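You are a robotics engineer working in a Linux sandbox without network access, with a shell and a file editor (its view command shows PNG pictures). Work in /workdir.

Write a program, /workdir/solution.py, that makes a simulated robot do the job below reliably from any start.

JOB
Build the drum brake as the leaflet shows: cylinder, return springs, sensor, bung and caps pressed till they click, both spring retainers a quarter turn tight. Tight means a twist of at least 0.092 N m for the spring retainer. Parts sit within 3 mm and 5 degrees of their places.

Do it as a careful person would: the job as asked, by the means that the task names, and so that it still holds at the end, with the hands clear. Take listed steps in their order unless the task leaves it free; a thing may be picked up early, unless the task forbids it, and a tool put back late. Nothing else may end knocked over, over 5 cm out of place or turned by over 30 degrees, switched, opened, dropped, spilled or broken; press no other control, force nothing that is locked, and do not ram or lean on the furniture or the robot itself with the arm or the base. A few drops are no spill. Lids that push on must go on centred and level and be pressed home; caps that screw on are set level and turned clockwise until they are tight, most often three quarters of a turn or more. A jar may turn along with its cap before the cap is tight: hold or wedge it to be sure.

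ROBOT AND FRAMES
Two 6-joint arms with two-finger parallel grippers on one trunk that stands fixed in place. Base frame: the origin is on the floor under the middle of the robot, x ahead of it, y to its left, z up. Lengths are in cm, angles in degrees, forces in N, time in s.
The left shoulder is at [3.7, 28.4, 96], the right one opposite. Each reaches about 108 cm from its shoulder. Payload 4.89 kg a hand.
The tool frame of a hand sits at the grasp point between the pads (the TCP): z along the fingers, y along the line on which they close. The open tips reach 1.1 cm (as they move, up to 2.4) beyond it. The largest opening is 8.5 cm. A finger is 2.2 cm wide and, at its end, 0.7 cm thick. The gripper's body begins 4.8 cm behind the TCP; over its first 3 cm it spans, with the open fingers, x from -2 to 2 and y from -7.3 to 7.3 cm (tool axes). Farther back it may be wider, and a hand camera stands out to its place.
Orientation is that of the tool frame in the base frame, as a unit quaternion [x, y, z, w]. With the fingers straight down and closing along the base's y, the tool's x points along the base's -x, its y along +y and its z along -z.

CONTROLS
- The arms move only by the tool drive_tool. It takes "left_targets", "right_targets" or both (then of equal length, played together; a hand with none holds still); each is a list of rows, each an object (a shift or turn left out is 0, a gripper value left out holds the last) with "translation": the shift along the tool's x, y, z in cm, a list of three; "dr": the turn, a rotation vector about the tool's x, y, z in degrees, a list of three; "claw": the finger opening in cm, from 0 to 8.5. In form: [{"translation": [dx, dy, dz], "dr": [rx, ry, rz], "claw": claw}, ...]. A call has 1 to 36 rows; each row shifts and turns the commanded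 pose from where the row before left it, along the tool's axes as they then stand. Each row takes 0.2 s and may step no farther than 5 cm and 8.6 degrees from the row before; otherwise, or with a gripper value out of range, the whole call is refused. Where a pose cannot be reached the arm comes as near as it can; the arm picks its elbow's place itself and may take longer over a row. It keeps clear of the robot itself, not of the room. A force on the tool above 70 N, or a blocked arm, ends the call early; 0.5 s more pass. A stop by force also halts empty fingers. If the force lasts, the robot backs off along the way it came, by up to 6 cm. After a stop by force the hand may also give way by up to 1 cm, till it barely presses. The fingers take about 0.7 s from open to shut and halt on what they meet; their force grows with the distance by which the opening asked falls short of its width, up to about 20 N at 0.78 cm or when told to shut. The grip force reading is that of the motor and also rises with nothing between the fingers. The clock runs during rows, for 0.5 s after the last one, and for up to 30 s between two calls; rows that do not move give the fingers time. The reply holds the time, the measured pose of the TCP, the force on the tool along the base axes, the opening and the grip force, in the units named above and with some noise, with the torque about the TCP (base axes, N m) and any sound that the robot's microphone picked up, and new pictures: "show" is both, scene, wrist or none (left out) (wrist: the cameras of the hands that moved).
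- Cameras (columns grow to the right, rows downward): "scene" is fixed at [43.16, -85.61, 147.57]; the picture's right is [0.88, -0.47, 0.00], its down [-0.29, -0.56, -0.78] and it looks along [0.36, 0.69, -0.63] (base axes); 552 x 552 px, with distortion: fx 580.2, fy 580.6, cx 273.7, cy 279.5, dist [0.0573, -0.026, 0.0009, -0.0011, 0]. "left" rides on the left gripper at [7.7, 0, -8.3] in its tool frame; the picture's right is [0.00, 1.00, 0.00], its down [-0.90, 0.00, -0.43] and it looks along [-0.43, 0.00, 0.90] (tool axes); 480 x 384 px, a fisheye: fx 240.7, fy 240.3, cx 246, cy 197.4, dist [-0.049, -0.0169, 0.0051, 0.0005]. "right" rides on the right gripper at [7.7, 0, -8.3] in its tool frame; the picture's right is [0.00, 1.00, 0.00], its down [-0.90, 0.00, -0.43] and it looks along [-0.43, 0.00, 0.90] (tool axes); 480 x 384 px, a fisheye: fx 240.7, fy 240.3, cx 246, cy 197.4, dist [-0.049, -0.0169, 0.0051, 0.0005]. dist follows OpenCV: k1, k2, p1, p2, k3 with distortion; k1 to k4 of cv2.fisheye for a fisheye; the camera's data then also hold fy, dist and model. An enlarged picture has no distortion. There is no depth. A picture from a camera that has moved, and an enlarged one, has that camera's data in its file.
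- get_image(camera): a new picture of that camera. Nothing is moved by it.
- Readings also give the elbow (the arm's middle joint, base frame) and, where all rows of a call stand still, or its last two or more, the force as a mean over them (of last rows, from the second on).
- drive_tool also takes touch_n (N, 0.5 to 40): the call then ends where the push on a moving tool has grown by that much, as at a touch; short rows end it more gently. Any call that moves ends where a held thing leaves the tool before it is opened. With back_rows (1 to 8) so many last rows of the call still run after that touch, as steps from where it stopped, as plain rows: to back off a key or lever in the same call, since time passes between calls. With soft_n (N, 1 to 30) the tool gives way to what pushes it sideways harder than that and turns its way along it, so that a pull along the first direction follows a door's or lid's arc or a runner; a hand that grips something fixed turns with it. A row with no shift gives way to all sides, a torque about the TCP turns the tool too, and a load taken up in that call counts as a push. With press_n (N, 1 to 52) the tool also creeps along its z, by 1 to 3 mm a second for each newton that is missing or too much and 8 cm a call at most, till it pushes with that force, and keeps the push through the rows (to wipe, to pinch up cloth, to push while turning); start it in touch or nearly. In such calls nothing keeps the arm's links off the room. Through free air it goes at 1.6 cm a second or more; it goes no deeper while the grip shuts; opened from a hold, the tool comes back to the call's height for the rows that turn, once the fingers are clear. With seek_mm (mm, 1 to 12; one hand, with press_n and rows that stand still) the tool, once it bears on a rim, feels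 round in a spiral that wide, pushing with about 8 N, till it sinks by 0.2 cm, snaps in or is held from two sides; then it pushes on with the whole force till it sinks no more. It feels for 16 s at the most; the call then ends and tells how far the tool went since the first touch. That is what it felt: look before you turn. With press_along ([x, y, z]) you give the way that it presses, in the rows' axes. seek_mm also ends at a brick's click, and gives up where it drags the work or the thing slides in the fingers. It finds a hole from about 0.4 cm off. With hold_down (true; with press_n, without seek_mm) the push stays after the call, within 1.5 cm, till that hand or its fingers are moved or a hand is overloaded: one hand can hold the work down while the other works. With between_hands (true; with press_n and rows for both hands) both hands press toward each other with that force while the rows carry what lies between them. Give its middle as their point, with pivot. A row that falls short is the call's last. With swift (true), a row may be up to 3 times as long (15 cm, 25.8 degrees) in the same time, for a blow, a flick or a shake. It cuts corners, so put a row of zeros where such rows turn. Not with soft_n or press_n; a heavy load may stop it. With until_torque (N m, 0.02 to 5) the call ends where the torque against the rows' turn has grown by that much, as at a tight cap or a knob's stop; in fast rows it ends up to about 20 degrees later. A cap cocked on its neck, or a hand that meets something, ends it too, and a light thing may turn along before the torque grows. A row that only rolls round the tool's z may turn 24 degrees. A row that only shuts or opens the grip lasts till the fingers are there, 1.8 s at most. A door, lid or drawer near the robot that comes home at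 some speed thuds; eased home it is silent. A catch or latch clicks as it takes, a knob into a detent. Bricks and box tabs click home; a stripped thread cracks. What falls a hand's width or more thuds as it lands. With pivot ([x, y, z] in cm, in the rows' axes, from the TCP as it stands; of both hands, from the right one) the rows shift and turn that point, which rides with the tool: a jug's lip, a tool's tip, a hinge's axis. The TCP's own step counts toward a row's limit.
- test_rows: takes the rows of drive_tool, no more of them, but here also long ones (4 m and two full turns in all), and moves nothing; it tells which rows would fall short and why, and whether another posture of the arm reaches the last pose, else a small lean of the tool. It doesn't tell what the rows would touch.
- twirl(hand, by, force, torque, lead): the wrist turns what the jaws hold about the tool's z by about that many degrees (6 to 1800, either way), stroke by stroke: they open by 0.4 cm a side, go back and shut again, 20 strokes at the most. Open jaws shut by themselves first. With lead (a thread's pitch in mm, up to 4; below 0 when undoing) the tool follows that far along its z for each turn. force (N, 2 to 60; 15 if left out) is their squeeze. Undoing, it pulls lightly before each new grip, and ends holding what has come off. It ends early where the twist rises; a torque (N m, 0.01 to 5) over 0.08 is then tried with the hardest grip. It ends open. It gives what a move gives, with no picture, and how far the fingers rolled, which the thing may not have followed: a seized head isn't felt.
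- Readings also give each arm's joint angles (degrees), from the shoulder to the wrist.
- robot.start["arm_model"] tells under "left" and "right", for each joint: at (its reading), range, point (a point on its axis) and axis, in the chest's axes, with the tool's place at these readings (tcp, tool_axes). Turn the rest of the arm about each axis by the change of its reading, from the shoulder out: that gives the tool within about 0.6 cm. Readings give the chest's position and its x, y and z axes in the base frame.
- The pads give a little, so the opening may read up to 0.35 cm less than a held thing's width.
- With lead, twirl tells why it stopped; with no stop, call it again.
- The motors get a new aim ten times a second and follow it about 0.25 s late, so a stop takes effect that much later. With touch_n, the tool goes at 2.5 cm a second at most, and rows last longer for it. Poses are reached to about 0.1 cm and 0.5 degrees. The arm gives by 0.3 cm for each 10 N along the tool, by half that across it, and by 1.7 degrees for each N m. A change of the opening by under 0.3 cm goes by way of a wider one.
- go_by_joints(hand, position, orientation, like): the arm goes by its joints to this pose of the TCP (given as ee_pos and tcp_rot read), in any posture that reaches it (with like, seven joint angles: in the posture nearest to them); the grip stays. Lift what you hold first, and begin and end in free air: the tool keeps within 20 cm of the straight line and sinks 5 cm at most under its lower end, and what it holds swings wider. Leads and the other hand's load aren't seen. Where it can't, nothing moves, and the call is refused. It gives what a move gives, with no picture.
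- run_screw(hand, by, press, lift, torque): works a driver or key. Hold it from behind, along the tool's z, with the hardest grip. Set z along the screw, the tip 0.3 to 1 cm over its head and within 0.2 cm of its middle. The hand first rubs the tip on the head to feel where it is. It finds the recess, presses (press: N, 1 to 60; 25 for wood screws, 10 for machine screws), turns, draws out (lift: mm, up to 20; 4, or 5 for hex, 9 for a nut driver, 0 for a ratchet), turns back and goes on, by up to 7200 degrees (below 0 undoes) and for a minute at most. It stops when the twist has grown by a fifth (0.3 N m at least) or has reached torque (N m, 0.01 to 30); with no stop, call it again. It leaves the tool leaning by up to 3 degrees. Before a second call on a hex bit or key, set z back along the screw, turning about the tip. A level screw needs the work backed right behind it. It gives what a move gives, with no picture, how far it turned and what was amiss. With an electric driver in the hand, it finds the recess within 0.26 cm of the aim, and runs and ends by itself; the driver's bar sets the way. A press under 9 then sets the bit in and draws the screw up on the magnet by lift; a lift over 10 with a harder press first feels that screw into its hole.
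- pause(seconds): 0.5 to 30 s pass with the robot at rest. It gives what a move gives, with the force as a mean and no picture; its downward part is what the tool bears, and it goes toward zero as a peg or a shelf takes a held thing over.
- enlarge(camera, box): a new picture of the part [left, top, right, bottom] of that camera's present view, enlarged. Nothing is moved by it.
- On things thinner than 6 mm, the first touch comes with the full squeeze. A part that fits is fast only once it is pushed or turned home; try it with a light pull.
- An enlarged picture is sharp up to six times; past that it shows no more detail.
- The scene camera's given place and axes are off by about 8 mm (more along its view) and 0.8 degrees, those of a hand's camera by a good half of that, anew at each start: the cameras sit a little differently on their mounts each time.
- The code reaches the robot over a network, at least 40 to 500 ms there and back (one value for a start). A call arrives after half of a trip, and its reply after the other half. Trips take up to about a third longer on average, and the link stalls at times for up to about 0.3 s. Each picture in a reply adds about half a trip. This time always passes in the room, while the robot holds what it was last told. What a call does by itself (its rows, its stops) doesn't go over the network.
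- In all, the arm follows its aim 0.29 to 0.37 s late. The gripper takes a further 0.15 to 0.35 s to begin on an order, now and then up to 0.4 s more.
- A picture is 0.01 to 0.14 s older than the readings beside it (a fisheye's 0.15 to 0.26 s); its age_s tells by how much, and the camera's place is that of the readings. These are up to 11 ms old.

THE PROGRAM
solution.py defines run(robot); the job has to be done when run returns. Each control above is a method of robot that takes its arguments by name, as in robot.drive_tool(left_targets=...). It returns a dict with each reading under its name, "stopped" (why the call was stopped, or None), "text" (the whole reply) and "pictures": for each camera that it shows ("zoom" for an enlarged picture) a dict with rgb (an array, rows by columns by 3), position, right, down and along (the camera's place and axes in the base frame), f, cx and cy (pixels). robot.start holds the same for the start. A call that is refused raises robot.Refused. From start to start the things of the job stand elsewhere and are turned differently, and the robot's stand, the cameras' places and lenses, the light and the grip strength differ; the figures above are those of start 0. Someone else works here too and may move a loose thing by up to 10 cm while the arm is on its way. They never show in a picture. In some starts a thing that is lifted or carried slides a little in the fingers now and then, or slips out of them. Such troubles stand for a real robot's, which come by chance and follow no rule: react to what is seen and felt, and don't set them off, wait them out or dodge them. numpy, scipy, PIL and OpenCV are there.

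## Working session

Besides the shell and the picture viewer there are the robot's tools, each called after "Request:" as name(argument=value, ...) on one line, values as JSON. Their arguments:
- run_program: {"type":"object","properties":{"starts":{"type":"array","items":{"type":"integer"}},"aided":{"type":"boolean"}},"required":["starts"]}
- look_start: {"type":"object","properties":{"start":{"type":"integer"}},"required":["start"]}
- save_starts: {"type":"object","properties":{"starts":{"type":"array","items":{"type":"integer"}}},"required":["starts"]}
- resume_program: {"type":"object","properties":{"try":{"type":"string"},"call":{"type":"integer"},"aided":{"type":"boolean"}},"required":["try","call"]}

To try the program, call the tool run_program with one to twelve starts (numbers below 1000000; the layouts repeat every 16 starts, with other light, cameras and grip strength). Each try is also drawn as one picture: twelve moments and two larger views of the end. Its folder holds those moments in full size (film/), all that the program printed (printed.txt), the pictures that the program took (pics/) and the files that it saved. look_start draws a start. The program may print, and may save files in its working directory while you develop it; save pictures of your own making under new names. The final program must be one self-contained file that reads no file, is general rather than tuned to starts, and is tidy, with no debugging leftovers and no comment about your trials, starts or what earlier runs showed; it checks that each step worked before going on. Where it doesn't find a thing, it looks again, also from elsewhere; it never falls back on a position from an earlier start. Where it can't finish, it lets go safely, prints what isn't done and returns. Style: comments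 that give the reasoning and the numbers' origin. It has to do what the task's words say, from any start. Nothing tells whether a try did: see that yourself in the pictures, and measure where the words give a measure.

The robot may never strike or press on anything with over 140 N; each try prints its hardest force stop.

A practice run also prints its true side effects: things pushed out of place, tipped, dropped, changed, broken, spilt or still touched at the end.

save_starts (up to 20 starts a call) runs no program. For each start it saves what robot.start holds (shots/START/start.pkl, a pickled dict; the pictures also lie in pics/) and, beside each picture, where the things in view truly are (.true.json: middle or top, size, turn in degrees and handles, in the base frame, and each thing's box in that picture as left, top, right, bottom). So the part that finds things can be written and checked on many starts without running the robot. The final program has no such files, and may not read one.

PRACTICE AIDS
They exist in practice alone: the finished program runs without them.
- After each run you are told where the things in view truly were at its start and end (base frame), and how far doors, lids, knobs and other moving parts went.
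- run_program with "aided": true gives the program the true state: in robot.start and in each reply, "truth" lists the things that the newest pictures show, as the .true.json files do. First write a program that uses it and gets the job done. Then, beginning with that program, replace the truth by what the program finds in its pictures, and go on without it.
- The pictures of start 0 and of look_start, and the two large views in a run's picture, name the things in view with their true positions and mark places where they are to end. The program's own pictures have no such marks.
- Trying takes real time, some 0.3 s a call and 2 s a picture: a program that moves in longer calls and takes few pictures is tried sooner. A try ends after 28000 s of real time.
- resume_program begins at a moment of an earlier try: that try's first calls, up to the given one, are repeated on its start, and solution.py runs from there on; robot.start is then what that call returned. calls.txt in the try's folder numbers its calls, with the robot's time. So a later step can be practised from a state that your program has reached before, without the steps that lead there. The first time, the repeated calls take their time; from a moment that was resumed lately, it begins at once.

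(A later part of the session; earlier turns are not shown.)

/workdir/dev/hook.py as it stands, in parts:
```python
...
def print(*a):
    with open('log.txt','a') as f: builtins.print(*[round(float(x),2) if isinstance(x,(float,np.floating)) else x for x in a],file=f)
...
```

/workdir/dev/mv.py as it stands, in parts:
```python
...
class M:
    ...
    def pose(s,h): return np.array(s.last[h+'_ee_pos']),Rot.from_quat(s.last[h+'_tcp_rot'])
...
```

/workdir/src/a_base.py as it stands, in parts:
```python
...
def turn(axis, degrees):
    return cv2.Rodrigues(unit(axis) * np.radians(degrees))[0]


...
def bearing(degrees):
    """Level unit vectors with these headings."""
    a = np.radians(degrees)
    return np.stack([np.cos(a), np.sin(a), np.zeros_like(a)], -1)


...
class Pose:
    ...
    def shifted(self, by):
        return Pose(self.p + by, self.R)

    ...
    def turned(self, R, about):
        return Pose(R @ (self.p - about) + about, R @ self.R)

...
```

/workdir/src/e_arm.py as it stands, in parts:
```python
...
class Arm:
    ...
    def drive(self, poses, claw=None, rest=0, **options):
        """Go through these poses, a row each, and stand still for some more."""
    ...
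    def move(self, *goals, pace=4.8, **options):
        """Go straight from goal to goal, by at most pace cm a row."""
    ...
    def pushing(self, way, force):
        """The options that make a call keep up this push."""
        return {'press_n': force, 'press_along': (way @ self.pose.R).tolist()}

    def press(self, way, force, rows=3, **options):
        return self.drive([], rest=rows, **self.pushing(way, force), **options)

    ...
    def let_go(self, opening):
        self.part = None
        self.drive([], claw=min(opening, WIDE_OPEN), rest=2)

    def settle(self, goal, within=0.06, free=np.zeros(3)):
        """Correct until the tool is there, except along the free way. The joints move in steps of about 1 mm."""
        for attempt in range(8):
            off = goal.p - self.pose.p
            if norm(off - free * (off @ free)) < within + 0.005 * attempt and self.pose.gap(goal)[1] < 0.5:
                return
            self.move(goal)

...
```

```bash
cd /workdir; cut -c1-150 runs/033_start48/log.txt | tail -n +10
```

```text
  slid 0.0 0.69 0.71
cur
    enter False [-0.06 -0.01  0.11] [0.8 0.8 0.7] 
    aside False [-0.08 -0.14  0.09] [1.4 4.6 0.3] 
    flat False [-0.1  -0.13 -0.09] [3.1 5.2 6.3] 
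    back False [-0.1  -0.12 -0.08] [1.2 2.4 7. ] 
    back False [-0.09 -0.12 -0.08] [1.2 2.3 5. ] 
    back False [-0.1  -0.09 -0.08] [ 1.8 -0.1  5.4] 
  ## 703 1960.1 snap None 8.5 1.47
    back True [-0.1   0.02 -0.07] [2.3 0.7 6.3] 
    end True [-0.1   0.02 -0.07] [2.3 0.7 6.3] [(1, [83.7, 5.2, 79.9]), (1, [85.2, 7.4, 81.0])]
    released True [-0.21 -0.01  3.54] [1.1 0.3 0.7] [(1, [83.7, 5.2, 79.9]), (0, [85.2, 7.4, 81.0])]
  ## 709 1972.2 pop stopped in row 19 (right hand): the force on the tool changed by as much as was asked; the commanded pose now  8.5 0.01
  ## 710 1974.1 snap None 8.5 0.01
    top8 True [-0.11  0.    0.53] [0.3 1.6 6.9] 
    top16 True [-0.13  0.    0.51] [ 0.9  0.8 14.4] 
  ## 712 1977.9 pop None 8.5 0.01
    off False [-0.21 -0.01  2.47] [ 0.2 -0.5  1.3] [(5, [83.7, 5.2, 79.8]), (5, [85.2, 7.3, 81.1])]
low
    enter False [0.03 0.01 0.14] [ 0.9 -1.1  1. ] 
    aside False [-0.01 -0.09  0.14] [0.9 4.9 1.8] 
    flat False [-0.03 -0.07  0.04] [2.  6.7 6.1] 
    eased False [-0.01 -0.06  0.04] [0.9 4.4 3.7] 
    back False [-0.01 -0.06  0.04] [1.1 5.9 1.4] 
    back False [-0.02 -0.04  0.04] [1.5 2.4 2. ] 
  ## 728 2006.4 snap None 8.5 1.51
    back True [-0.05  0.04  0.05] [2.3 3.8 2.9] 
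    end True [-0.05  0.04  0.05] [2.3 3.8 2.9] [(2, [83.7, 5.2, 79.8]), (4, [85.2, 7.4, 81.0])]
  ## 730 2009.2 pop None 8.5 3.5
    released False [-0.11 -0.03  3.82] [-0.7  0.4  0.2] [(4, [83.7, 5.2, 79.8]), (4, [85.2, 7.3, 81.1])]
  ## 734 2018.9 snap stopped in row 21 (right hand): the force on the tool changed by as much as was asked; the commanded pose now  8.5 0.03
    top8 True [-0.01 -0.1   0.58] [0.4 1.8 7.3] 
    top16 True [-0.02 -0.11  0.54] [ 0.2  0.9 15.5] 
  ## 737 2024.6 pop None 8.5 0.03
    off False [-0.14 -0.1   2.51] [-0.6 -0.3  0.2] [(4, [83.6, 5.2, 79.8]), (4, [85.2, 7.3, 81.1])]
  ## 745 2036.0 snap None 8.5 1.46
  ## 746 2038.4 pop None 8.5 1.46
cur
    enter False [0.01 0.01 0.07] [-2.   2.4  0.7] 
    aside False [ 0.02 -0.04  0.06] [-0.5  4.8  1. ] 
    flat False [ 0.   -0.09 -0.04] [-0.6  2.4  6.1] 
  ## 752 2052.5 snap None 8.5 1.46
    back True [ 0.03  0.01 -0.03] [-1.1  2.4  4.9] 
    end True [ 0.03  0.01 -0.03] [-1.1  2.4  4.9] [(4, [83.7, 5.2, 79.8]), (4, [85.3, 7.4, 81.0])]
  ## 754 2055.7 pop None 8.5 3.46
    released False [ 0.01 -0.09  3.61] [-0.2 -0.5 -0.2] [(4, [83.8, 5.1, 79.8]), (4, [85.2, 7.3, 81.1])]
  ## 758 2064.9 snap stopped in row 20 (right hand): the force on the tool changed by as much as was asked; the commanded pose now  8.5 0.03
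    top8 True [ 0.01 -0.12  0.57] [1.1 2.2 8.7] 
    top16 True [-0.03 -0.13  0.52] [ 2.1  0.9 16.1] 
    off True [-0.07 -0.14  2.58] [ 0.1 -0.1  0. ] [(1, [83.8, 5.1, 79.9]), (0, [85.3, 7.4, 81.0])]
  ## 766 2078.4 pop None 8.5 1.5
low
    enter False [-0.01  0.01  0.19] [-1.1  0.1  1.6] 
    aside False [ 0.01 -0.07  0.13] [-0.5  3.2  0.8] 
    flat False [-0.03 -0.16 -0.06] [0.7 3.2 7.1] 
    eased False [-0.04 -0.16 -0.06] [1.8 2.7 2.4] 
    back False [-0.03 -0.15 -0.06] [1.3 1.3 2.3] 
  ## 774 2094.8 snap None 8.5 1.5
    back True [-0.01 -0.03 -0.03] [-1.   2.1  3. ] 
    end True [-0.01 -0.03 -0.03] [-1.   2.1  3. ] [(1, [83.7, 5.1, 79.9]), (0, [85.3, 7.4, 81.0])]
  ## 776 2097.0 pop None 8.5 3.51
    released False [-0.01 -0.06  3.82] [ 0.2 -0.6 -0.1] [(5, [83.8, 5.1, 79.8]), (5, [85.2, 7.3, 81.1])]
  ## 781 2108.3 snap None 8.5 0.01
    top8 True [-0.03 -0.07  0.54] [1.6 1.4 8.2] 
    top16 True [-0.03 -0.09  0.52] [ 0.6  0.  15.7] 
    off True [-0.09 -0.12  2.57] [ 0.  -0.6 -0.2] [(1, [83.8, 5.1, 79.9]), (1, [85.3, 7.4, 81.0])]
  ## 791 2123.2 pop None 8.5 1.46
hard
    enter False [-0.04 -0.06  0.18] [-0.1 -0.5 -0.4] 
    aside False [-0.05 -0.19  0.19] [1.  5.1 0.1] 
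    flat False [-0.05 -0.2   0.01] [2.  3.9 6. ] 
    eased False [-0.04 -0.19  0.  ] [0.8 4.3 9.6] 
    back False [-0.04 -0.18  0.  ] [ 1.   3.  10.8] 
    back False [-0.03 -0.16 -0.01] [ 1.3  1.4 10.3] 
  ## 800 2142.0 snap None 8.5 1.46
    back True [-0.06 -0.06  0.01] [ 0.9  1.7 10.8] 
    end True [-0.06 -0.06  0.01] [ 0.9  1.7 10.8] [(1, [83.7, 5.1, 79.9]), (1, [85.3, 7.4, 81.0])]
    released True [-0.15 -0.14  3.3 ] [ 1.  -0.3 -0.4] [(0, [83.7, 5.1, 79.9]), (0, [85.3, 7.4, 81.0])]
  ## 806 2153.8 pop stopped in row 18 (right hand): the force on the tool changed by as much as was asked; the commanded pose now  8.5 0.0
  ## 807 2155.8 snap None 8.5 0.0
    top8 True [-0.05 -0.15  0.51] [0.  1.8 7.9] 
    top16 True [-0.07 -0.15  0.49] [ 0.2 -0.8 17. ] 
  ## 809 2159.6 pop None 8.5 0.0
    off False [-0.21 -0.18  2.36] [-0.2 -1.  -0.1] [(5, [83.7, 5.1, 79.8]), (5, [85.2, 7.3, 81.1])]
low
    enter False [ 0.08 -0.03  0.09] [-0.7  0.9  0.9] 
    aside False [ 0.07 -0.13  0.12] [-0.3  4.   0.4] 
    flat False [ 0.06 -0.14  0.02] [2.6 4.5 7.7] 
    eased False [ 0.08 -0.12  0.02] [-1.2  3.9  3.1] 
    back False [ 0.04 -0.1   0.03] [-0.2  3.   1.5] 
    back False [ 0.08 -0.04  0.02] [-1.   0.5  3.8] 
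    back False [ 0.08 -0.04  0.02] [-0.6 -0.2  2.1] 
    back False [ 0.07 -0.01  0.02] [-0.3 -0.2  2.5] 
    back False [0.04 0.1  0.  ] [-0.4 -1.4  2.6] 
    back False [0.02 0.2  0.  ] [-0.7 -2.3  2.3] 
    end False [0.02 0.2  0.  ] [-0.7 -2.3  2.3] [(4, [83.7, 5.4, 79.7]), (7, [85.3, 7.6, 81.1])]
    released False [0.06 0.25 3.93] [-0.4 -0.1 -0.4] [(5, [83.7, 5.4, 79.8]), (1, [85.3, 7.6, 81.1])]
  ## 833 2207.8 snap stopped in row 21 (right hand): the force on the tool changed by as much as was asked; the commanded pose now  8.5 0.0
    top8 True [0.03 0.16 0.61] [-1.3 -0.3  8.8] 
    top16 True [0.02 0.18 0.59] [-1.  -2.4 15. ] 
    off True [-0.06  0.19  2.54] [-0.1  0.4 -0.1] [(5, [83.7, 5.4, 79.8]), (1, [85.3, 7.6, 81.1])]
  ## 844 2225.9 pop None 8.5 1.47
hard
    enter False [-0.01  0.    0.18] [0.9 0.5 0.1] 
    aside False [-0.09 -0.16  0.12] [0.6 3.2 0.8] 
  ## 850 2235.8 snap None 8.5 1.47
    flat True [-0.1  -0.08 -0.08] [0.7 3.4 7.6] 
    eased True [-0.1  -0.08 -0.09] [3.2 3.7 8.8] 
    end True [-0.1  -0.08 -0.09] [3.2 3.7 8.8] [(4, [83.8, 5.2, 79.8]), (1, [85.3, 7.4, 81.1])]
    released True [-0.18 -0.25  3.24] [-0.3  0.   0.1] [(5, [83.7, 5.2, 79.8]), (1, [85.3, 7.4, 81.1])]
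    top8 True [-0.15 -0.26  0.63] [ 1.1 -2.1  7.2] 
    top16 True [-0.17 -0.26  0.6 ] [-0.2  0.  17. ] 
    off True [-0.27 -0.23  2.46] [-0.2  0.8  0.1] [(5, [83.7, 5.2, 79.8]), (1, [85.3, 7.4, 81.1])]
  ## 866 2265.2 pop None 8.5 1.45
low
    enter False [-0.02  0.03  0.18] [0.5 0.5 0.2] 
    aside False [-0.05 -0.16  0.12] [ 0.9  2.9 -0.1] 
    flat False [-0.07 -0.15 -0.15] [1.8 1.8 5.6] 
    eased False [-0.07 -0.16 -0.15] [1.1 3.6 2.1] 
    back False [-0.07 -0.14 -0.15] [-0.1  0.5  2. ] 
    back False [-0.07 -0.14 -0.15] [1.4 1.  3.1] 
  ## 876 2283.8 snap None 8.5 1.45
    back True [-0.03 -0.05 -0.13] [0.2 0.6 1.9] 
    end True [-0.03 -0.05 -0.13] [0.2 0.6 1.9] [(1, [83.7, 5.2, 79.9]), (0, [85.2, 7.4, 81.0])]
    released True [-0.04 -0.02  3.87] [-0.4  0.6  0.5] [(0, [83.7, 5.2, 79.9]), (0, [85.2, 7.4, 81.0])]
  ## 882 2295.7 pop stopped in row 21 (right hand): the force on the tool changed by as much as was asked; the commanded pose now  8.5 0.01
  ## 883 2297.6 snap None 8.5 0.01
    top8 True [-0.09 -0.07  0.52] [1.6 0.5 8.1] 
    top16 True [-0.11 -0.08  0.5 ] [ 1.3  0.  15.1] 
    off True [-0.2  -0.04  2.54] [ 0.4  0.1 -0.6] [(0, [83.7, 5.2, 79.9]), (0, [85.3, 7.4, 81.0])]
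  ## 890 2309.0 pop None 8.5 1.48
low
    enter False [-0.02  0.    0.14] [-1.3  0.5  1.4] 
    aside False [-0.01 -0.17  0.12] [-0.6  3.7  0.7] 
    flat False [-0.02 -0.16 -0.03] [-0.7  3.1  5.6] 
    eased False [-0.01 -0.17 -0.03] [0.8 3.5 3.1] 
    back False [-0.01 -0.14 -0.02] [0.5 0.7 2.6] 
    back False [-0.02 -0.14 -0.02] [0.4 0.9 2.5] 
  ## 899 2327.6 snap None 8.5 1.48
    back True [-0.03 -0.03 -0.02] [-0.8  1.6  3.2] 
    end True [-0.03 -0.03 -0.02] [-0.8  1.6  3.2] [(1, [83.9, 5.1, 79.9]), (0, [85.3, 7.4, 81.0])]
    released True [-0.06 -0.16  3.84] [-0.5 -0.4  0.2] [(0, [83.9, 5.1, 79.9]), (0, [85.3, 7.4, 81.0])]
    top8 True [-0.06 -0.11  0.5 ] [-1.2 -0.3  9.4] 
    top16 True [-0.08 -0.13  0.48] [ 1.1  0.7 15.4] 
    off True [-0.11 -0.14  2.54] [-0.1 -0.2 -0.5] [(0, [83.9, 5.1, 79.9]), (0, [85.3, 7.4, 81.0])]
  ## 916 2357.5 pop None 8.5 1.47
== END 916 2357.5 cpu 4.69 MB 218
```

```bash
cd /workdir; cat > dev/t_x.py <<'E'
LIMIT=9000
def flatten_pawl(arm,goal):
    robot=ROBOT
    def tr():
        t=robot.get_image(camera='scene').get('truth');t=t['things'] if isinstance(t,dict) else t
        return [(x['tilt'],x['centre']) for x in t if 'pawl' in x['name'] or 'cap' in x['name'] and x['centre'][2]>80]
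    def note(w,t=False): print('   ',w,arm.clicked,arm.pose.p-goal.p,arm.force,tr() if t else '')
    def circle(c,r,f):
        arm.drive([c.shifted(r*w+(arm.pose.p-c.p)*Z) for w in bearing(np.arange(-90,310,30))],rest=1,**arm.pushing(-Z,f))
    part=arm.part;hold=arm.hold
    for mode in ('fast',.05,.1,'fast',.15,.1,'faster',.2,.05,.15):
        print(mode)
        arm.move(goal.shifted(Z));arm.settle(goal.shifted(Z),free=Z);arm.clicked=False
        arm.move(goal.shifted(.2*Z), pace=0.1, touch_n=2)
        for radius in (0.08, 0.16):
            if arm.pose.p[2] > goal.p[2] + 0.29: circle(arm.pose,radius,1.5)
        note('enter');centred=arm.pose
        if mode=='fast':
            arm.move(arm.pose.shifted(-.5*Z),rest=2)
        elif mode=='faster':
            arm.move(arm.pose.shifted(.5*Z),rest=1);arm.move(arm.pose.shifted(-1.1*Z),rest=2)
        else:
            arm.press(-Y,5);note('aside')
            arm.press(PLUMB,7,rows=6);note('flat')
            arm.press(PLUMB,1,rows=8);note('eased')
            arm.move(arm.pose.shifted(mode*Z),rest=2);note('lifted',1)
            for k in range(5):
                if arm.clicked: break
                arm.move(arm.pose.shifted(.08*Y),pace=.04,rest=3);note('back')
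            for f in (1,2,3,5):
                if arm.clicked: break
                arm.press(PLUMB,f,rows=6);note(f)
        note('end',1);here=arm.pose
        arm.let_go(3.5);arm.move(arm.pose.shifted(2*Z),pace=.8);note('released',1)
        arm.drive([],claw=0,rest=2)
        for k in range(5):
            arm.move(arm.pose.shifted(-4*Z),pace=.2,touch_n=4)
            arm.press(PLUMB,8,rows=5);note('top8');arm.move(arm.pose.shifted(-.6*PLUMB),pace=.05);note('off',1)
            if arm.clicked and k>0: break
        arm.move(arm.pose.shifted(Z));arm.drive([],claw=3.5,rest=2)
        arm.move(goal.shifted(.6*Z),pace=.6);arm.move(goal,pace=.3);arm.settle(goal)
        arm.drive([],claw=0,rest=2);arm.part=part
        arm.move(arm.pose.shifted(1.2*Z),pace=.2)
    raise Stop
E
```

```text
(no output)
```

Request:
resume_program(try="031_start48", call=663, aided=true)

```text
start 48: the program ran to its end; ended at 2572 s after 388 calls; force stops 0; side effects: db clip1 is still touched; picture: runs/034_start48/film.png
truly, at the start (base frame, cm): brake piston middle [77.3, 47.5, 75.2], turned 116.0 degrees; brake piston middle [61.2, 45.0, 75.2], turned -76.0 degrees; silver brake shoe middle [83.1, 12.5, 75.9], turned -99.0 degrees; blue brake shoe middle [73.5, -14.8, 75.9], turned -130.0 degrees; adjuster strut middle [79.5, 36.5, 76.7], turned -90.0 degrees; yellow hold-down spring middle [85.7, -58.2, 75.1], turned 80.0 degrees; yellow hold-down spring middle [93.4, -19.8, 75.1], turned -131.0 degrees; handbrake lever middle [103.8, -40.3, 74.6], turned 40.0 degrees; adjuster pawl middle [89.6, -36.8, 75.3], turned 86.0 degrees; wheel cylinder middle [101.3, 30.0, 76.1], turned -99.0 degrees; red return spring middle [83.6, 36.2, 75.5],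 turned -96.0 degrees; green return spring middle [95.4, 43.6, 75.2], turned -157.0 degrees; spring retainer middle [73.6, -50.9, 74.4], turned 51.0 degrees; spring retainer middle [77.7, -28.1, 74.4], turned 73.0 degrees; white pivot cap middle [87.8, -51.7, 74.5], turned -141.0 degrees; white pivot cap middle [92.4, -50.2, 74.5], turned 119.0 degrees
truly, at the end (base frame, cm): brake piston middle [89.3, 1.5, 79.1], turned 90.0 degrees; brake piston middle [89.3, -3.6, 79.1], turned -91.0 degrees; silver brake shoe middle [80.1, 5.3, 79.2], turned -90.0 degrees; blue brake shoe middle [80.1, -7.3, 79.2], turned -90.0 degrees; adjuster strut middle [83.5, -1.1, 79.4], turned -90.0 degrees; yellow hold-down spring middle [79.7, -10.2, 80.4], turned 141.0 degrees; yellow hold-down spring middle [79.8, 8.2, 80.4], turned -54.0 degrees; handbrake lever middle [80.6, -6.9, 79.9], turned -90.0 degrees; adjuster pawl middle [83.8, 5.2, 79.8], turned -90.0 degrees; wheel cylinder middle [89.3, -1.0, 78.4], turned -90.0 degrees; red return spring middle [86.1, -1.0, 79.5], turned -90.0 degrees; green return spring middle [73.9, -1.0, 79.5], turned -90.0 degrees; spring retainer middle [79.7, -10.2, 82.0], turned -3.0 degrees; spring retainer middle [79.7, 8.2, 82.0], turned -99.0 degrees; white pivot cap middle [87.8, -51.7, 74.5], turned -141.0 degrees; white pivot cap middle [85.2, 7.4, 82.3], turned -142.0 degrees
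```

```bash
cd /workdir; cut -c1-130 runs/034_start48/log.txt | tail -n +10 | sed 's/stopped in row.*/touch/'
```

```text
  slid 0.01 0.72 0.75
fast
    enter False [-0.04  0.06  0.23] [-0.1 -0.5  0.7] 
  ## 697 1948.1 snap None 8.5 1.47
    end True [-0.05  0.07  0.03] [-1.  -0.8  7.1] [(4, [83.7, 5.2, 79.8]), (1, [85.2, 7.5, 81.1])]
    released True [-0.1  -0.01  1.61] [ 0.4 -0.5  0.9] [(5, [83.7, 5.2, 79.8]), (1, [85.2, 7.5, 81.1])]
    top8 True [-0.1   0.04  0.74] [-1.3 -0.4  7.9] 
    off True [-0.06  0.13  0.86] [ 0.2 -0.7  0.3] [(5, [83.7, 5.2, 79.8]), (1, [85.2, 7.5, 81.1])]
    top8 True [-0.1   0.13  0.77] [ 0.  -2.   7.8] 
    off True [-0.09  0.23  0.89] [-0.7  0.6  0.1] [(5, [83.7, 5.2, 79.8]), (1, [85.2, 7.5, 81.1])]
  ## 716 1980.7 pop None 8.5 1.5
0.05
    enter False [ 0.02 -0.01  0.2 ] [0.  0.8 0.8] 
    aside False [-0.02 -0.15  0.19] [0.4 2.8 0. ] 
    flat False [-0.03 -0.16 -0.16] [1.  2.2 6.7] 
    eased False [-0.05 -0.16 -0.15] [1.6 3.1 1.4] 
    lifted False [-0.06 -0.16 -0.14] [1.4 3.2 0.8] [(1, [83.8, 5.1, 79.9]), (0, [85.2, 7.3, 81.0])]
    back False [-0.05 -0.14 -0.14] [2.  1.  0.2] 
  ## 726 1998.1 snap None 8.5 1.5
    back True [-0.05 -0.04 -0.13] [ 1.1  2.2 -0.1] 
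    end True [-0.05 -0.04 -0.13] [ 1.1  2.2 -0.1] [(1, [83.8, 5.1, 79.9]), (0, [85.2, 7.4, 81.0])]
  ## 728 2000.4 pop None 8.5 3.48
    released False [-0.11 -0.11  1.88] [0.4 1.  0.9] [(4, [83.8, 5.1, 79.8]), (4, [85.2, 7.3, 81.1])]
  ## 732 2007.2 snap touch
    top8 True [-0.08  0.    0.6 ] [-0.6  2.2  8.6] 
  ## 734 2012.5 pop None 8.5 0.0
    off False [-0.08  0.03  0.71] [-0.8 -1.  -1. ] [(4, [83.7, 5.1, 79.8]), (4, [85.2, 7.3, 81.1])]
  ## 737 2016.5 snap None 8.5 0.0
    top8 True [-0.13  0.01  0.6 ] [0.3 1.8 7.3] 
  ## 738 2019.9 pop None 8.5 0.0
    off False [-0.1   0.05  0.75] [-1.1 -1.   0. ] [(5, [83.7, 5.1, 79.8]), (5, [85.2, 7.3, 81.1])]
  ## 740 2021.8 snap touch
    top8 True [-0.09  0.06  0.64] [ 0.2 -0.6  7.3] 
  ## 742 2027.2 pop None 8.5 0.0
    off False [-0.14  0.05  0.8 ] [-0.6  0.3 -0.4] [(5, [83.7, 5.1, 79.8]), (5, [85.2, 7.3, 81.1])]
  ## 744 2029.2 snap touch
    top8 True [-0.11  0.07  0.63] [-1.1  0.5  7.7] 
  ## 746 2034.6 pop None 8.5 0.0
    off False [-0.07  0.15  0.74] [-0.4  0.3 -0.2] [(4, [83.7, 5.1, 79.8]), (4, [85.2, 7.3, 81.1])]
  ## 748 2036.7 snap touch
    top8 True [-0.13  0.16  0.63] [-0.8  0.1  8.9] 
  ## 750 2042.0 pop None 8.5 0.0
    off False [-0.12  0.13  0.83] [0.  0.9 0.7] [(5, [83.7, 5.1, 79.8]), (5, [85.2, 7.3, 81.1])]
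  ## 761 2056.8 snap None 8.5 1.49
  ## 762 2059.2 pop None 8.5 1.49
0.1
    enter False [-0.05  0.03  0.14] [3.5 1.  0.3] 
  ## 767 2069.8 snap None 8.5 1.49
    aside True [-0.04 -0.02  0.11] [2.1 4.4 1. ] 
    flat True [-0.04  0.    0.09] [1.  4.9 6.1] 
    eased True [-0.03  0.01  0.09] [1.8 4.7 0. ] 
    lifted True [-0.03  0.    0.09] [ 3.8  5.4 -1.6] [(5, [83.7, 5.1, 79.7]), (5, [85.2, 7.4, 81.1])]
    end True [-0.03  0.    0.09] [ 3.8  5.4 -1.6] [(5, [83.7, 5.1, 79.7]), (5, [85.2, 7.4, 81.1])]
    released True [ 0.01 -0.27  2.17] [-0.3  0.2 -1.4] [(4, [83.7, 5.1, 79.7]), (3, [85.2, 7.4, 81.1])]
    top8 True [-0.04 -0.2   0.61] [ 0.9 -0.8  8. ] 
  ## 779 2091.8 pop None 8.5 0.0
    off False [ 0.02 -0.14  0.75] [-0.6  0.1 -0.2] [(5, [83.7, 5.1, 79.8]), (5, [85.2, 7.3, 81.1])]
  ## 781 2093.9 snap touch
    top8 True [-0.05 -0.13  0.62] [0.8 0.9 8.3] 
  ## 783 2099.2 pop None 8.5 0.0
    off False [-0.01 -0.1   0.79] [-0.1 -0.3  0.4] [(5, [83.7, 5.2, 79.8]), (5, [85.2, 7.3, 81.1])]
  ## 785 2101.3 snap touch
    top8 True [ 0.   -0.06  0.64] [-1.7 -1.3  8.3] 
  ## 787 2106.6 pop None 8.5 0.0
    off False [-0.01 -0.07  0.76] [-0.2  0.4  0.5] [(5, [83.7, 5.2, 79.8]), (5, [85.2, 7.3, 81.1])]
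  ## 789 2108.5 snap touch
    top8 True [-0.02  0.01  0.65] [ 0.4 -1.8  7.3] 
  ## 791 2113.9 pop None 8.5 0.0
    off False [-0.02  0.01  0.75] [-0.5 -0.1 -0.2] [(5, [83.7, 5.2, 79.8]), (5, [85.2, 7.3, 81.1])]
  ## 793 2115.9 snap touch
    top8 True [-0.08  0.11  0.63] [-0.3  2.   7.8] 
    off True [-0.1   0.12  0.67] [-1.1 -0.4 -0.2] [(1, [83.7, 5.2, 79.9]), (0, [85.2, 7.4, 81.0])]
  ## 801 2129.3 pop None 8.5 1.47
fast
    enter False [ 0.03 -0.01  0.19] [ 0.1 -0.2 -0.1] 
  ## 806 2138.4 snap None 8.5 1.47
    end True [-0.01  0.06  0.06] [-1.4  0.8  5.7] [(4, [83.7, 5.2, 79.8]), (1, [85.3, 7.5, 81.1])]
    released True [0.04 0.03 1.66] [-0.7  0.8 -0.4] [(5, [83.7, 5.2, 79.8]), (1, [85.2, 7.4, 81.1])]
    top8 True [-0.02 -0.01  0.73] [1.6 0.2 7.7] 
    off True [0.   0.01 0.9 ] [-0.7 -0.5  0. ] [(5, [83.7, 5.2, 79.8]), (1, [85.2, 7.4, 81.1])]
    top8 True [-0.02  0.01  0.74] [-0.4 -1.3  7.9] 
    off True [0.01 0.11 0.85] [ 0.  -0.2 -0.2] [(5, [83.7, 5.2, 79.8]), (1, [85.2, 7.4, 81.1])]
  ## 827 2173.5 pop None 8.5 1.48
0.15
    enter False [ 0.03 -0.04  0.22] [ 0.1 -0.3 -0.1] 
    aside False [ 0.01 -0.18  0.22] [ 1.   6.8 -0.3] 
    flat False [-0.01 -0.19 -0.18] [2.5 6.7 4.6] 
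    eased False [ 0.   -0.18 -0.17] [0.9 5.1 0.5] 
    lifted False [-0.03 -0.15 -0.11] [2.5 6.  0. ] [(3, [83.7, 5.1, 79.8]), (1, [85.2, 7.2, 81.1])]
    back False [-0.01 -0.17 -0.03] [1.1 5.7 1.1] 
    back False [-0.02 -0.15 -0.02] [1.7 2.8 0.2] 
    back False [-0.03 -0.15 -0.02] [0.9 3.8 0.2] 
    back False [-0.02 -0.12 -0.02] [-0.2  2.1  1.5] 
    back False [0. 0. 0.] [-1.1  0.6 -0.3] 
    1 False [-0.01  0.01 -0.03] [-0.1  0.   1.2] 
    2 False [-0.01  0.01 -0.03] [-1.   0.3  2. ] 
  ## 844 2205.2 snap None 8.5 1.48
    3 True [ 0.    0.03 -0.06] [0.3 0.2 1.8] 
    end True [ 0.    0.03 -0.06] [0.3 0.2 1.8] [(5, [83.7, 5.2, 79.8]), (1, [85.3, 7.4, 81.1])]
    released True [-0.06  0.01  1.77] [ 0.5  0.  -0.3] [(5, [83.7, 5.2, 79.8]), (1, [85.3, 7.4, 81.1])]
    top8 True [-0.11 -0.05  0.72] [1.1 0.8 7.2] 
    off True [-0.13  0.01  0.86] [-0.1 -0.2  0.4] [(5, [83.7, 5.2, 79.8]), (1, [85.3, 7.4, 81.1])]
    top8 True [-0.13  0.03  0.72] [-1.1 -1.8  8.1] 
    off True [-0.11  0.08  0.87] [ 0.4  0.7 -0.5] [(5, [83.7, 5.2, 79.8]), (1, [85.3, 7.4, 81.1])]
  ## 864 2238.5 pop None 8.5 1.49
0.1
    enter False [ 0.04 -0.05  0.23] [-0.2 -0.1  0.3] 
    aside False [-0.01 -0.27  0.33] [0.2 2.8 1.3] 
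    flat False [-0.01 -0.19 -0.05] [1.2 5.2 3.1] 
    eased False [-0.01 -0.2  -0.03] [1.  5.9 1. ] 
    lifted False [-0.02 -0.2  -0.02] [0.6 5.8 0.1] [(5, [83.7, 5.2, 79.8]), (0, [85.3, 7.2, 81.2])]
    back False [-0.03 -0.18  0.  ] [1.5 3.1 0.7] 
    back False [-0.02 -0.15  0.  ] [ 0.4  1.  -0.2] 
    back False [-0.02 -0.15  0.  ] [0.6 1.9 0.1] 
    back False [-0.01 -0.03  0.06] [1.  0.4 0. ] 
    back False [0.01 0.03 0.06] [-0.6 -1.6 -0.1] 
    1 False [ 0.02  0.04 -0.01] [ 0.3 -1.3  0.1] 
    2 False [ 0.01  0.03 -0.05] [-0.5  0.7  1.6] 
  ## 880 2269.0 snap None 8.5 1.49
    3 True [-0.01  0.06 -0.09] [0.2 0.7 3.1] 
    end True [-0.01  0.06 -0.09] [0.2 0.7 3.1] [(5, [83.7, 5.2, 79.8]), (0, [85.3, 7.5, 81.1])]
    released True [-0.03  0.03  1.81] [0.2 0.7 0. ] [(5, [83.7, 5.2, 79.8]), (1, [85.3, 7.5, 81.1])]
    top8 True [-0.06  0.    0.73] [ 1.  -1.4  7.9] 
    off True [-0.11  0.09  0.91] [-0.2  0.1 -0.2] [(5, [83.7, 5.2, 79.8]), (1, [85.3, 7.5, 81.1])]
    top8 True [-0.08  0.08  0.75] [ 1.  -1.9  8.3] 
    off True [-0.05  0.2   0.85] [-0.3 -0.4  0.3] [(5, [83.7, 5.3, 79.8]), (1, [85.3, 7.5, 81.1])]
  ## 901 2303.8 pop None 8.5 1.49
faster
    enter False [ 0.04 -0.06  0.19] [ 0.   0.4 -0.3] 
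  ## 906 2311.9 snap None 8.5 1.49
    end True [ 0.03  0.01 -0.04] [-1.7  1.2  6.1] [(3, [83.7, 5.2, 79.8]), (0, [85.3, 7.4, 81.1])]
    released True [0.01 0.01 1.46] [-0.5  0.5  0.1] [(3, [83.7, 5.2, 79.8]), (0, [85.3, 7.4, 81.1])]
    top8 True [ 0.04 -0.02  0.64] [-1.1 -1.   9. ] 
  ## 914 2326.0 pop None 8.5 0.0
    off False [0.07 0.05 0.81] [ 0.5 -0.3  0.3] [(5, [83.7, 5.2, 79.8]), (5, [85.2, 7.3, 81.1])]
  ## 917 2330.0 snap None 8.5 0.0
    top8 True [0.04 0.08 0.64] [1.  0.8 7.8] 
  ## 918 2333.3 pop None 8.5 0.0
    off False [0.03 0.1  0.77] [ 0.3 -0.1 -0.1] [(4, [83.7, 5.2, 79.8]), (4, [85.2, 7.3, 81.1])]
  ## 920 2335.3 snap touch
    top8 True [0.03 0.1  0.67] [-0.5  0.8  7.4] 
  ## 922 2340.7 pop None 8.5 0.0
    off False [0.02 0.12 0.78] [-0.6  0.  -0.1] [(5, [83.7, 5.2, 79.8]), (5, [85.2, 7.3, 81.1])]
  ## 924 2342.8 snap touch
    top8 True [0.01 0.2  0.67] [ 1.9 -1.3  7.3] 
  ## 926 2348.1 pop None 8.5 0.0
    off False [0.01 0.22 0.86] [-0.4  0.5  0.6] [(5, [83.7, 5.2, 79.7]), (5, [85.3, 7.3, 81.1])]
  ## 928 2350.2 snap touch
    top8 True [0.   0.24 0.66] [0.9 1.2 7.3] 
  ## 930 2355.5 pop None 8.5 0.0
    off False [-0.01  0.25  0.8 ] [-0.9 -0.1  0.3] [(5, [83.7, 5.2, 79.7]), (5, [85.2, 7.3, 81.1])]
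0.2
    enter False [-0.02 -0.03  0.2 ] [0.2 1.6 0.7] 
    aside False [ 0.01 -0.18  0.15] [-0.8  3.4 -0.8] 
    flat False [-0.03 -0.17 -0.13] [2.1 3.2 6.3] 
    eased False [ 0.01 -0.18 -0.13] [-0.2  3.4  0.8] 
    lifted False [-0.03 -0.18 -0.08] [ 1.4  2.8 -0.7] [(4, [83.8, 5.1, 79.8]), (2, [85.3, 7.2, 81.1])]
    back False [-0.06 -0.19  0.01] [1.3 3.3 0.5] 
    back False [-0.05 -0.17  0.02] [ 1.2  0.7 -0.3] 
    back False [-0.05 -0.15  0.03] [ 0.3 -0.5  0.2] 
    back False [ 0.01 -0.06  0.04] [-0.4  0.5  0. ] 
    back False [-0.02  0.07  0.03] [ 0.8 -0.9  0.3] 
    1 False [-0.02  0.07 -0.02] [0.2 0.1 0.7] 
  ## 951 2394.1 snap None 8.5 1.48
    2 True [-0.04  0.06 -0.03] [0.  0.9 2.5] 
    end True [-0.04  0.06 -0.03] [0.  0.9 2.5] [(5, [83.8, 5.2, 79.8]), (2, [85.2, 7.5, 81.1])]
    released True [-0.01  0.11  1.91] [ 0.3 -0.8  0. ] [(5, [83.7, 5.2, 79.8]), (1, [85.2, 7.5, 81.1])]
    top8 True [-0.09  0.12  0.74] [-1.9 -0.2  8.6] 
    off True [-0.07  0.15  0.89] [ 1.1 -0.1  0. ] [(5, [83.7, 5.2, 79.8]), (1, [85.2, 7.5, 81.1])]
    top8 True [-0.07  0.16  0.77] [-0.2 -1.9  7.6] 
    off True [-0.05  0.21  0.94] [-0.7  0.6  0.7] [(5, [83.7, 5.2, 79.8]), (1, [85.2, 7.5, 81.1])]
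  ## 970 2426.3 pop None 8.5 1.47
0.05
    enter False [ 0.04 -0.04  0.27] [-0.5  0.1  0.1] 
    aside False [ 0.01 -0.2   0.18] [-0.1  5.9 -0.6] 
    flat False [ 0.   -0.23 -0.16] [1.6 6.2 4.5] 
    eased False [-0.01 -0.23 -0.16] [2.2 6.5 1. ] 
    lifted False [-0.02 -0.21 -0.16] [ 2.   6.6 -0.2] [(1, [83.8, 5.1, 79.9]), (1, [85.3, 7.2, 81.0])]
    back False [-0.03 -0.21 -0.16] [ 1.   6.1 -0.5] 
    back False [-0.01 -0.2  -0.16] [-0.2  4.6  0.3] 
    back False [ 0.01 -0.18 -0.14] [-1.5  2.8  0.5] 
    back False [-0.01 -0.16 -0.15] [-0.9  1.6 -0.1] 
  ## 982 2449.5 snap None 8.5 1.47
    back True [ 0.02 -0.05 -0.1 ] [-1.1  1.1 -0.8] 
    end True [ 0.02 -0.05 -0.1 ] [-1.1  1.1 -0.8] [(3, [83.8, 5.2, 79.8]), (1, [85.3, 7.4, 81.1])]
    released True [ 0.01 -0.06  1.88] [ 0.3 -0.1  0.7] [(2, [83.8, 5.2, 79.8]), (0, [85.3, 7.4, 81.1])]
  ## 988 2459.0 pop touch
  ## 989 2460.9 snap None 8.5 0.01
    top8 True [-0.03 -0.08  0.59] [1.2 1.5 6.9] 
  ## 990 2464.3 pop None 8.5 0.01
    off False [-0.03 -0.06  0.71] [-0.3 -0.3 -0.1] [(5, [83.8, 5.2, 79.7]), (5, [85.3, 7.3, 81.1])]
  ## 992 2466.4 snap touch
    top8 True [-0.05 -0.01  0.62] [ 1.1 -0.9  7.5] 
  ## 994 2471.7 pop None 8.5 0.01
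    off False [-0.03 -0.03  0.73] [ 0.2  0.9 -0.1] [(5, [83.8, 5.2, 79.7]), (5, [85.3, 7.3, 81.1])]
  ## 996 2473.6 snap touch
    top8 True [-0.04  0.04  0.63] [ 0.3 -0.6  8.3] 
  ## 998 2479.0 pop None 8.5 0.01
    off False [-0.02  0.1   0.83] [ 0.  -0.5  0.1] [(5, [83.8, 5.2, 79.8]), (1, [85.3, 7.4, 81.1])]
  ## 1000 2480.9 snap touch
    top8 True [-0.07  0.06  0.67] [1.2 0.8 7. ] 
    off True [-0.11  0.16  0.79] [-0.2  1.1  0.3] [(5, [83.8, 5.2, 79.8]), (0, [85.3, 7.4, 81.1])]
  ## 1010 2498.2 pop None 8.5 1.5
0.15
    enter False [ 0.02 -0.03 -0.05] [-2.2  1.2  2.4] 
    aside False [ 0.05 -0.1  -0.05] [-0.9  3.7  2.3] 
  ## 1015 2509.7 snap None 8.5 1.5
    flat True [ 0.04 -0.09 -0.09] [0.1 6.1 6.9] 
    eased True [ 0.06 -0.09 -0.08] [-0.7  3.7  0.8] 
    lifted True [ 0.06 -0.09 -0.08] [ 0.1  4.  -0.9] [(4, [83.8, 5.2, 79.8]), (1, [85.4, 7.4, 81.1])]
    end True [ 0.06 -0.09 -0.08] [ 0.1  4.  -0.9] [(4, [83.8, 5.2, 79.8]), (1, [85.4, 7.4, 81.1])]
    released True [ 0.03 -0.3   2.01] [0.5 0.6 0.1] [(3, [83.8, 5.2, 79.8]), (0, [85.4, 7.4, 81.1])]
  ## 1024 2523.6 pop touch
  ## 1025 2525.5 snap None 8.5 0.0
    top8 True [ 0.04 -0.26  0.55] [ 0.4 -0.4  9.4] 
  ## 1026 2528.9 pop None 8.5 0.0
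    off False [ 0.03 -0.27  0.68] [ 0.4 -0.1  0.2] [(5, [83.8, 5.2, 79.7]), (5, [85.3, 7.3, 81.1])]
  ## 1029 2532.8 snap None 8.5 0.0
    top8 True [ 0.01 -0.21  0.55] [0.9 0.9 8.3] 
  ## 1030 2536.2 pop None 8.5 0.0
    off False [-0.02 -0.21  0.7 ] [ 0.3 -0.4 -0.1] [(4, [83.8, 5.2, 79.8]), (4, [85.3, 7.3, 81.1])]
  ## 1032 2538.2 snap touch
    top8 True [ 0.01 -0.19  0.58] [-1.4 -0.6  8.6] 
  ## 1034 2543.6 pop None 8.5 0.0
    off False [ 0.   -0.13  0.75] [ 0.4  0.7 -0.1] [(4, [83.8, 5.2, 79.8]), (4, [85.3, 7.3, 81.1])]
  ## 1036 2545.7 snap touch
    top8 True [ 0.   -0.16  0.59] [-2.  -0.4  7.2] 
  ## 1038 2551.2 pop None 8.5 0.0
    off False [-0.02 -0.13  0.8 ] [ 0.6 -0.4  0. ] [(4, [83.8, 5.2, 79.8]), (4, [85.3, 7.3, 81.1])]
  ## 1040 2553.5 snap touch
    top8 True [-0.01 -0.09  0.59] [-1.4 -1.1  8.7] 
  ## 1042 2558.7 pop None 8.5 0.0
    off False [0.03 0.02 0.72] [0.2 0.2 0.7] [(4, [83.8, 5.2, 79.8]), (4, [85.3, 7.3, 81.1])]
  ## 1050 2569.5 snap None 8.5 1.47
  ## 1051 2571.8 pop None 8.5 1.47
== END 1051 2571.8 cpu 6.97 MB 218
```

```bash
cd /workdir; cat > dev/t_x.py <<'E'
LIMIT=9000
def flatten_pawl(arm,goal):
    robot=ROBOT
    def tr():
        t=robot.get_image(camera='scene').get('truth');t=t['things'] if isinstance(t,dict) else t
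        return [(x['tilt'],x['yaw'],x['centre']) for x in t if 'pawl' in x['name'] or 'cap' in x['name'] and x['centre'][2]>80]
    def note(w,t=False): print('   ',w,arm.clicked,arm.pose.p-goal.p,arm.force,tr() if t else '')
    def circle(c,r,f):
        arm.drive([c.shifted(r*w+(arm.pose.p-c.p)*Z) for w in bearing(np.arange(-90,310,30))],rest=1,**arm.pushing(-Z,f))
    part=arm.part;hold=arm.hold;axis=(goal@hold).p
    for mode in (1,1.5,'faster',1,2,'faster',1.5,-1,'faster',-1.5,1,1.5):
        print(mode)
        arm.move(goal.shifted(Z));arm.settle(goal.shifted(Z),free=Z);arm.clicked=False
        arm.move(goal.shifted(.22*Z), pace=0.1, touch_n=2)
        for radius in (0.08, 0.16):
            if arm.pose.p[2] > goal.p[2] + 0.31: circle(arm.pose,radius,1.5)
        note('enter');centred=arm.pose
        if mode=='faster':
            arm.move(arm.pose.shifted(.5*Z),rest=1);arm.move(arm.pose.shifted(-1.1*Z),rest=2)
        else:
            for k in range(4):
                p=arm.pose;arm.move(p.turned(turn(Z,25*np.sign(mode)),axis),p,**arm.pushing(-Z,abs(mode)));note('twist')
                if arm.clicked: break
            for f in (2,3,5):
                if arm.clicked: break
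                arm.press(PLUMB,f,rows=6);note(f)
        note('end',1);here=arm.pose
        arm.let_go(3.5);arm.move(arm.pose.shifted(1*Z),pace=.8);note('released',1)
        arm.move(goal,pace=.3);arm.settle(goal)
        arm.drive([],claw=0,rest=2);arm.part=part
        arm.move(arm.pose.shifted(1.2*Z),pace=.2)
    raise Stop
E
```

```text
(no output)
```

Request:
resume_program(try="031_start48", call=663, aided=true)

```text
start 48: the program ran to its end; ended at 2279 s after 225 calls; force stops 0; side effects: db clip1 is still touched; picture: runs/035_start48/film.png
truly, at the start (base frame, cm): brake piston middle [77.3, 47.5, 75.2], turned 116.0 degrees; brake piston middle [61.2, 45.0, 75.2], turned -76.0 degrees; silver brake shoe middle [83.1, 12.5, 75.9], turned -99.0 degrees; blue brake shoe middle [73.5, -14.8, 75.9], turned -130.0 degrees; adjuster strut middle [79.5, 36.5, 76.7], turned -90.0 degrees; yellow hold-down spring middle [85.7, -58.2, 75.1], turned 80.0 degrees; yellow hold-down spring middle [93.4, -19.8, 75.1], turned -131.0 degrees; handbrake lever middle [103.8, -40.3, 74.6], turned 40.0 degrees; adjuster pawl middle [89.6, -36.8, 75.3], turned 86.0 degrees; wheel cylinder middle [101.3, 30.0, 76.1], turned -99.0 degrees; red return spring middle [83.6, 36.2, 75.5], turned -96.0 degrees; green return spring middle [95.4, 43.6, 75.2], turned -157.0 degrees; spring retainer middle [73.6, -50.9, 74.4], turned 51.0 degrees; spring retainer middle [77.7, -28.1, 74.4], turned 73.0 degrees; white pivot cap middle [87.8, -51.7, 74.5], turned -141.0 degrees; white pivot cap middle [92.4, -50.2, 74.5], turned 119.0 degrees
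truly, at the end (base frame, cm): brake piston middle [89.3, 1.5, 79.1], turned 90.0 degrees; brake piston middle [89.3, -3.6, 79.1], turned -91.0 degrees; silver brake shoe middle [80.1, 5.3, 79.2], turned -90.0 degrees; blue brake shoe middle [80.1, -7.3, 79.2], turned -90.0 degrees; adjuster strut middle [83.6, -1.0, 79.4], turned -90.0 degrees; yellow hold-down spring middle [79.7, -10.2, 80.4], turned 141.0 degrees; yellow hold-down spring middle [79.7, 8.2, 80.4], turned -56.0 degrees; handbrake lever middle [80.6, -6.9, 79.9], turned -90.0 degrees; adjuster pawl middle [83.9, 5.2, 79.8], turned -90.0 degrees; wheel cylinder middle [89.3, -1.0, 78.4], turned -90.0 degrees; red return spring middle [86.1, -1.0, 79.5], turned -90.0 degrees; green return spring middle [73.9, -1.0, 79.5], turned -90.0 degrees; spring retainer middle [79.7, -10.2, 82.0], turned -3.0 degrees; spring retainer middle [79.7, 8.2, 82.0], turned -99.0 degrees; white pivot cap middle [87.8, -51.7, 74.5], turned -141.0 degrees; white pivot cap middle [85.4, 7.4, 82.4], turned -153.0 degrees
```

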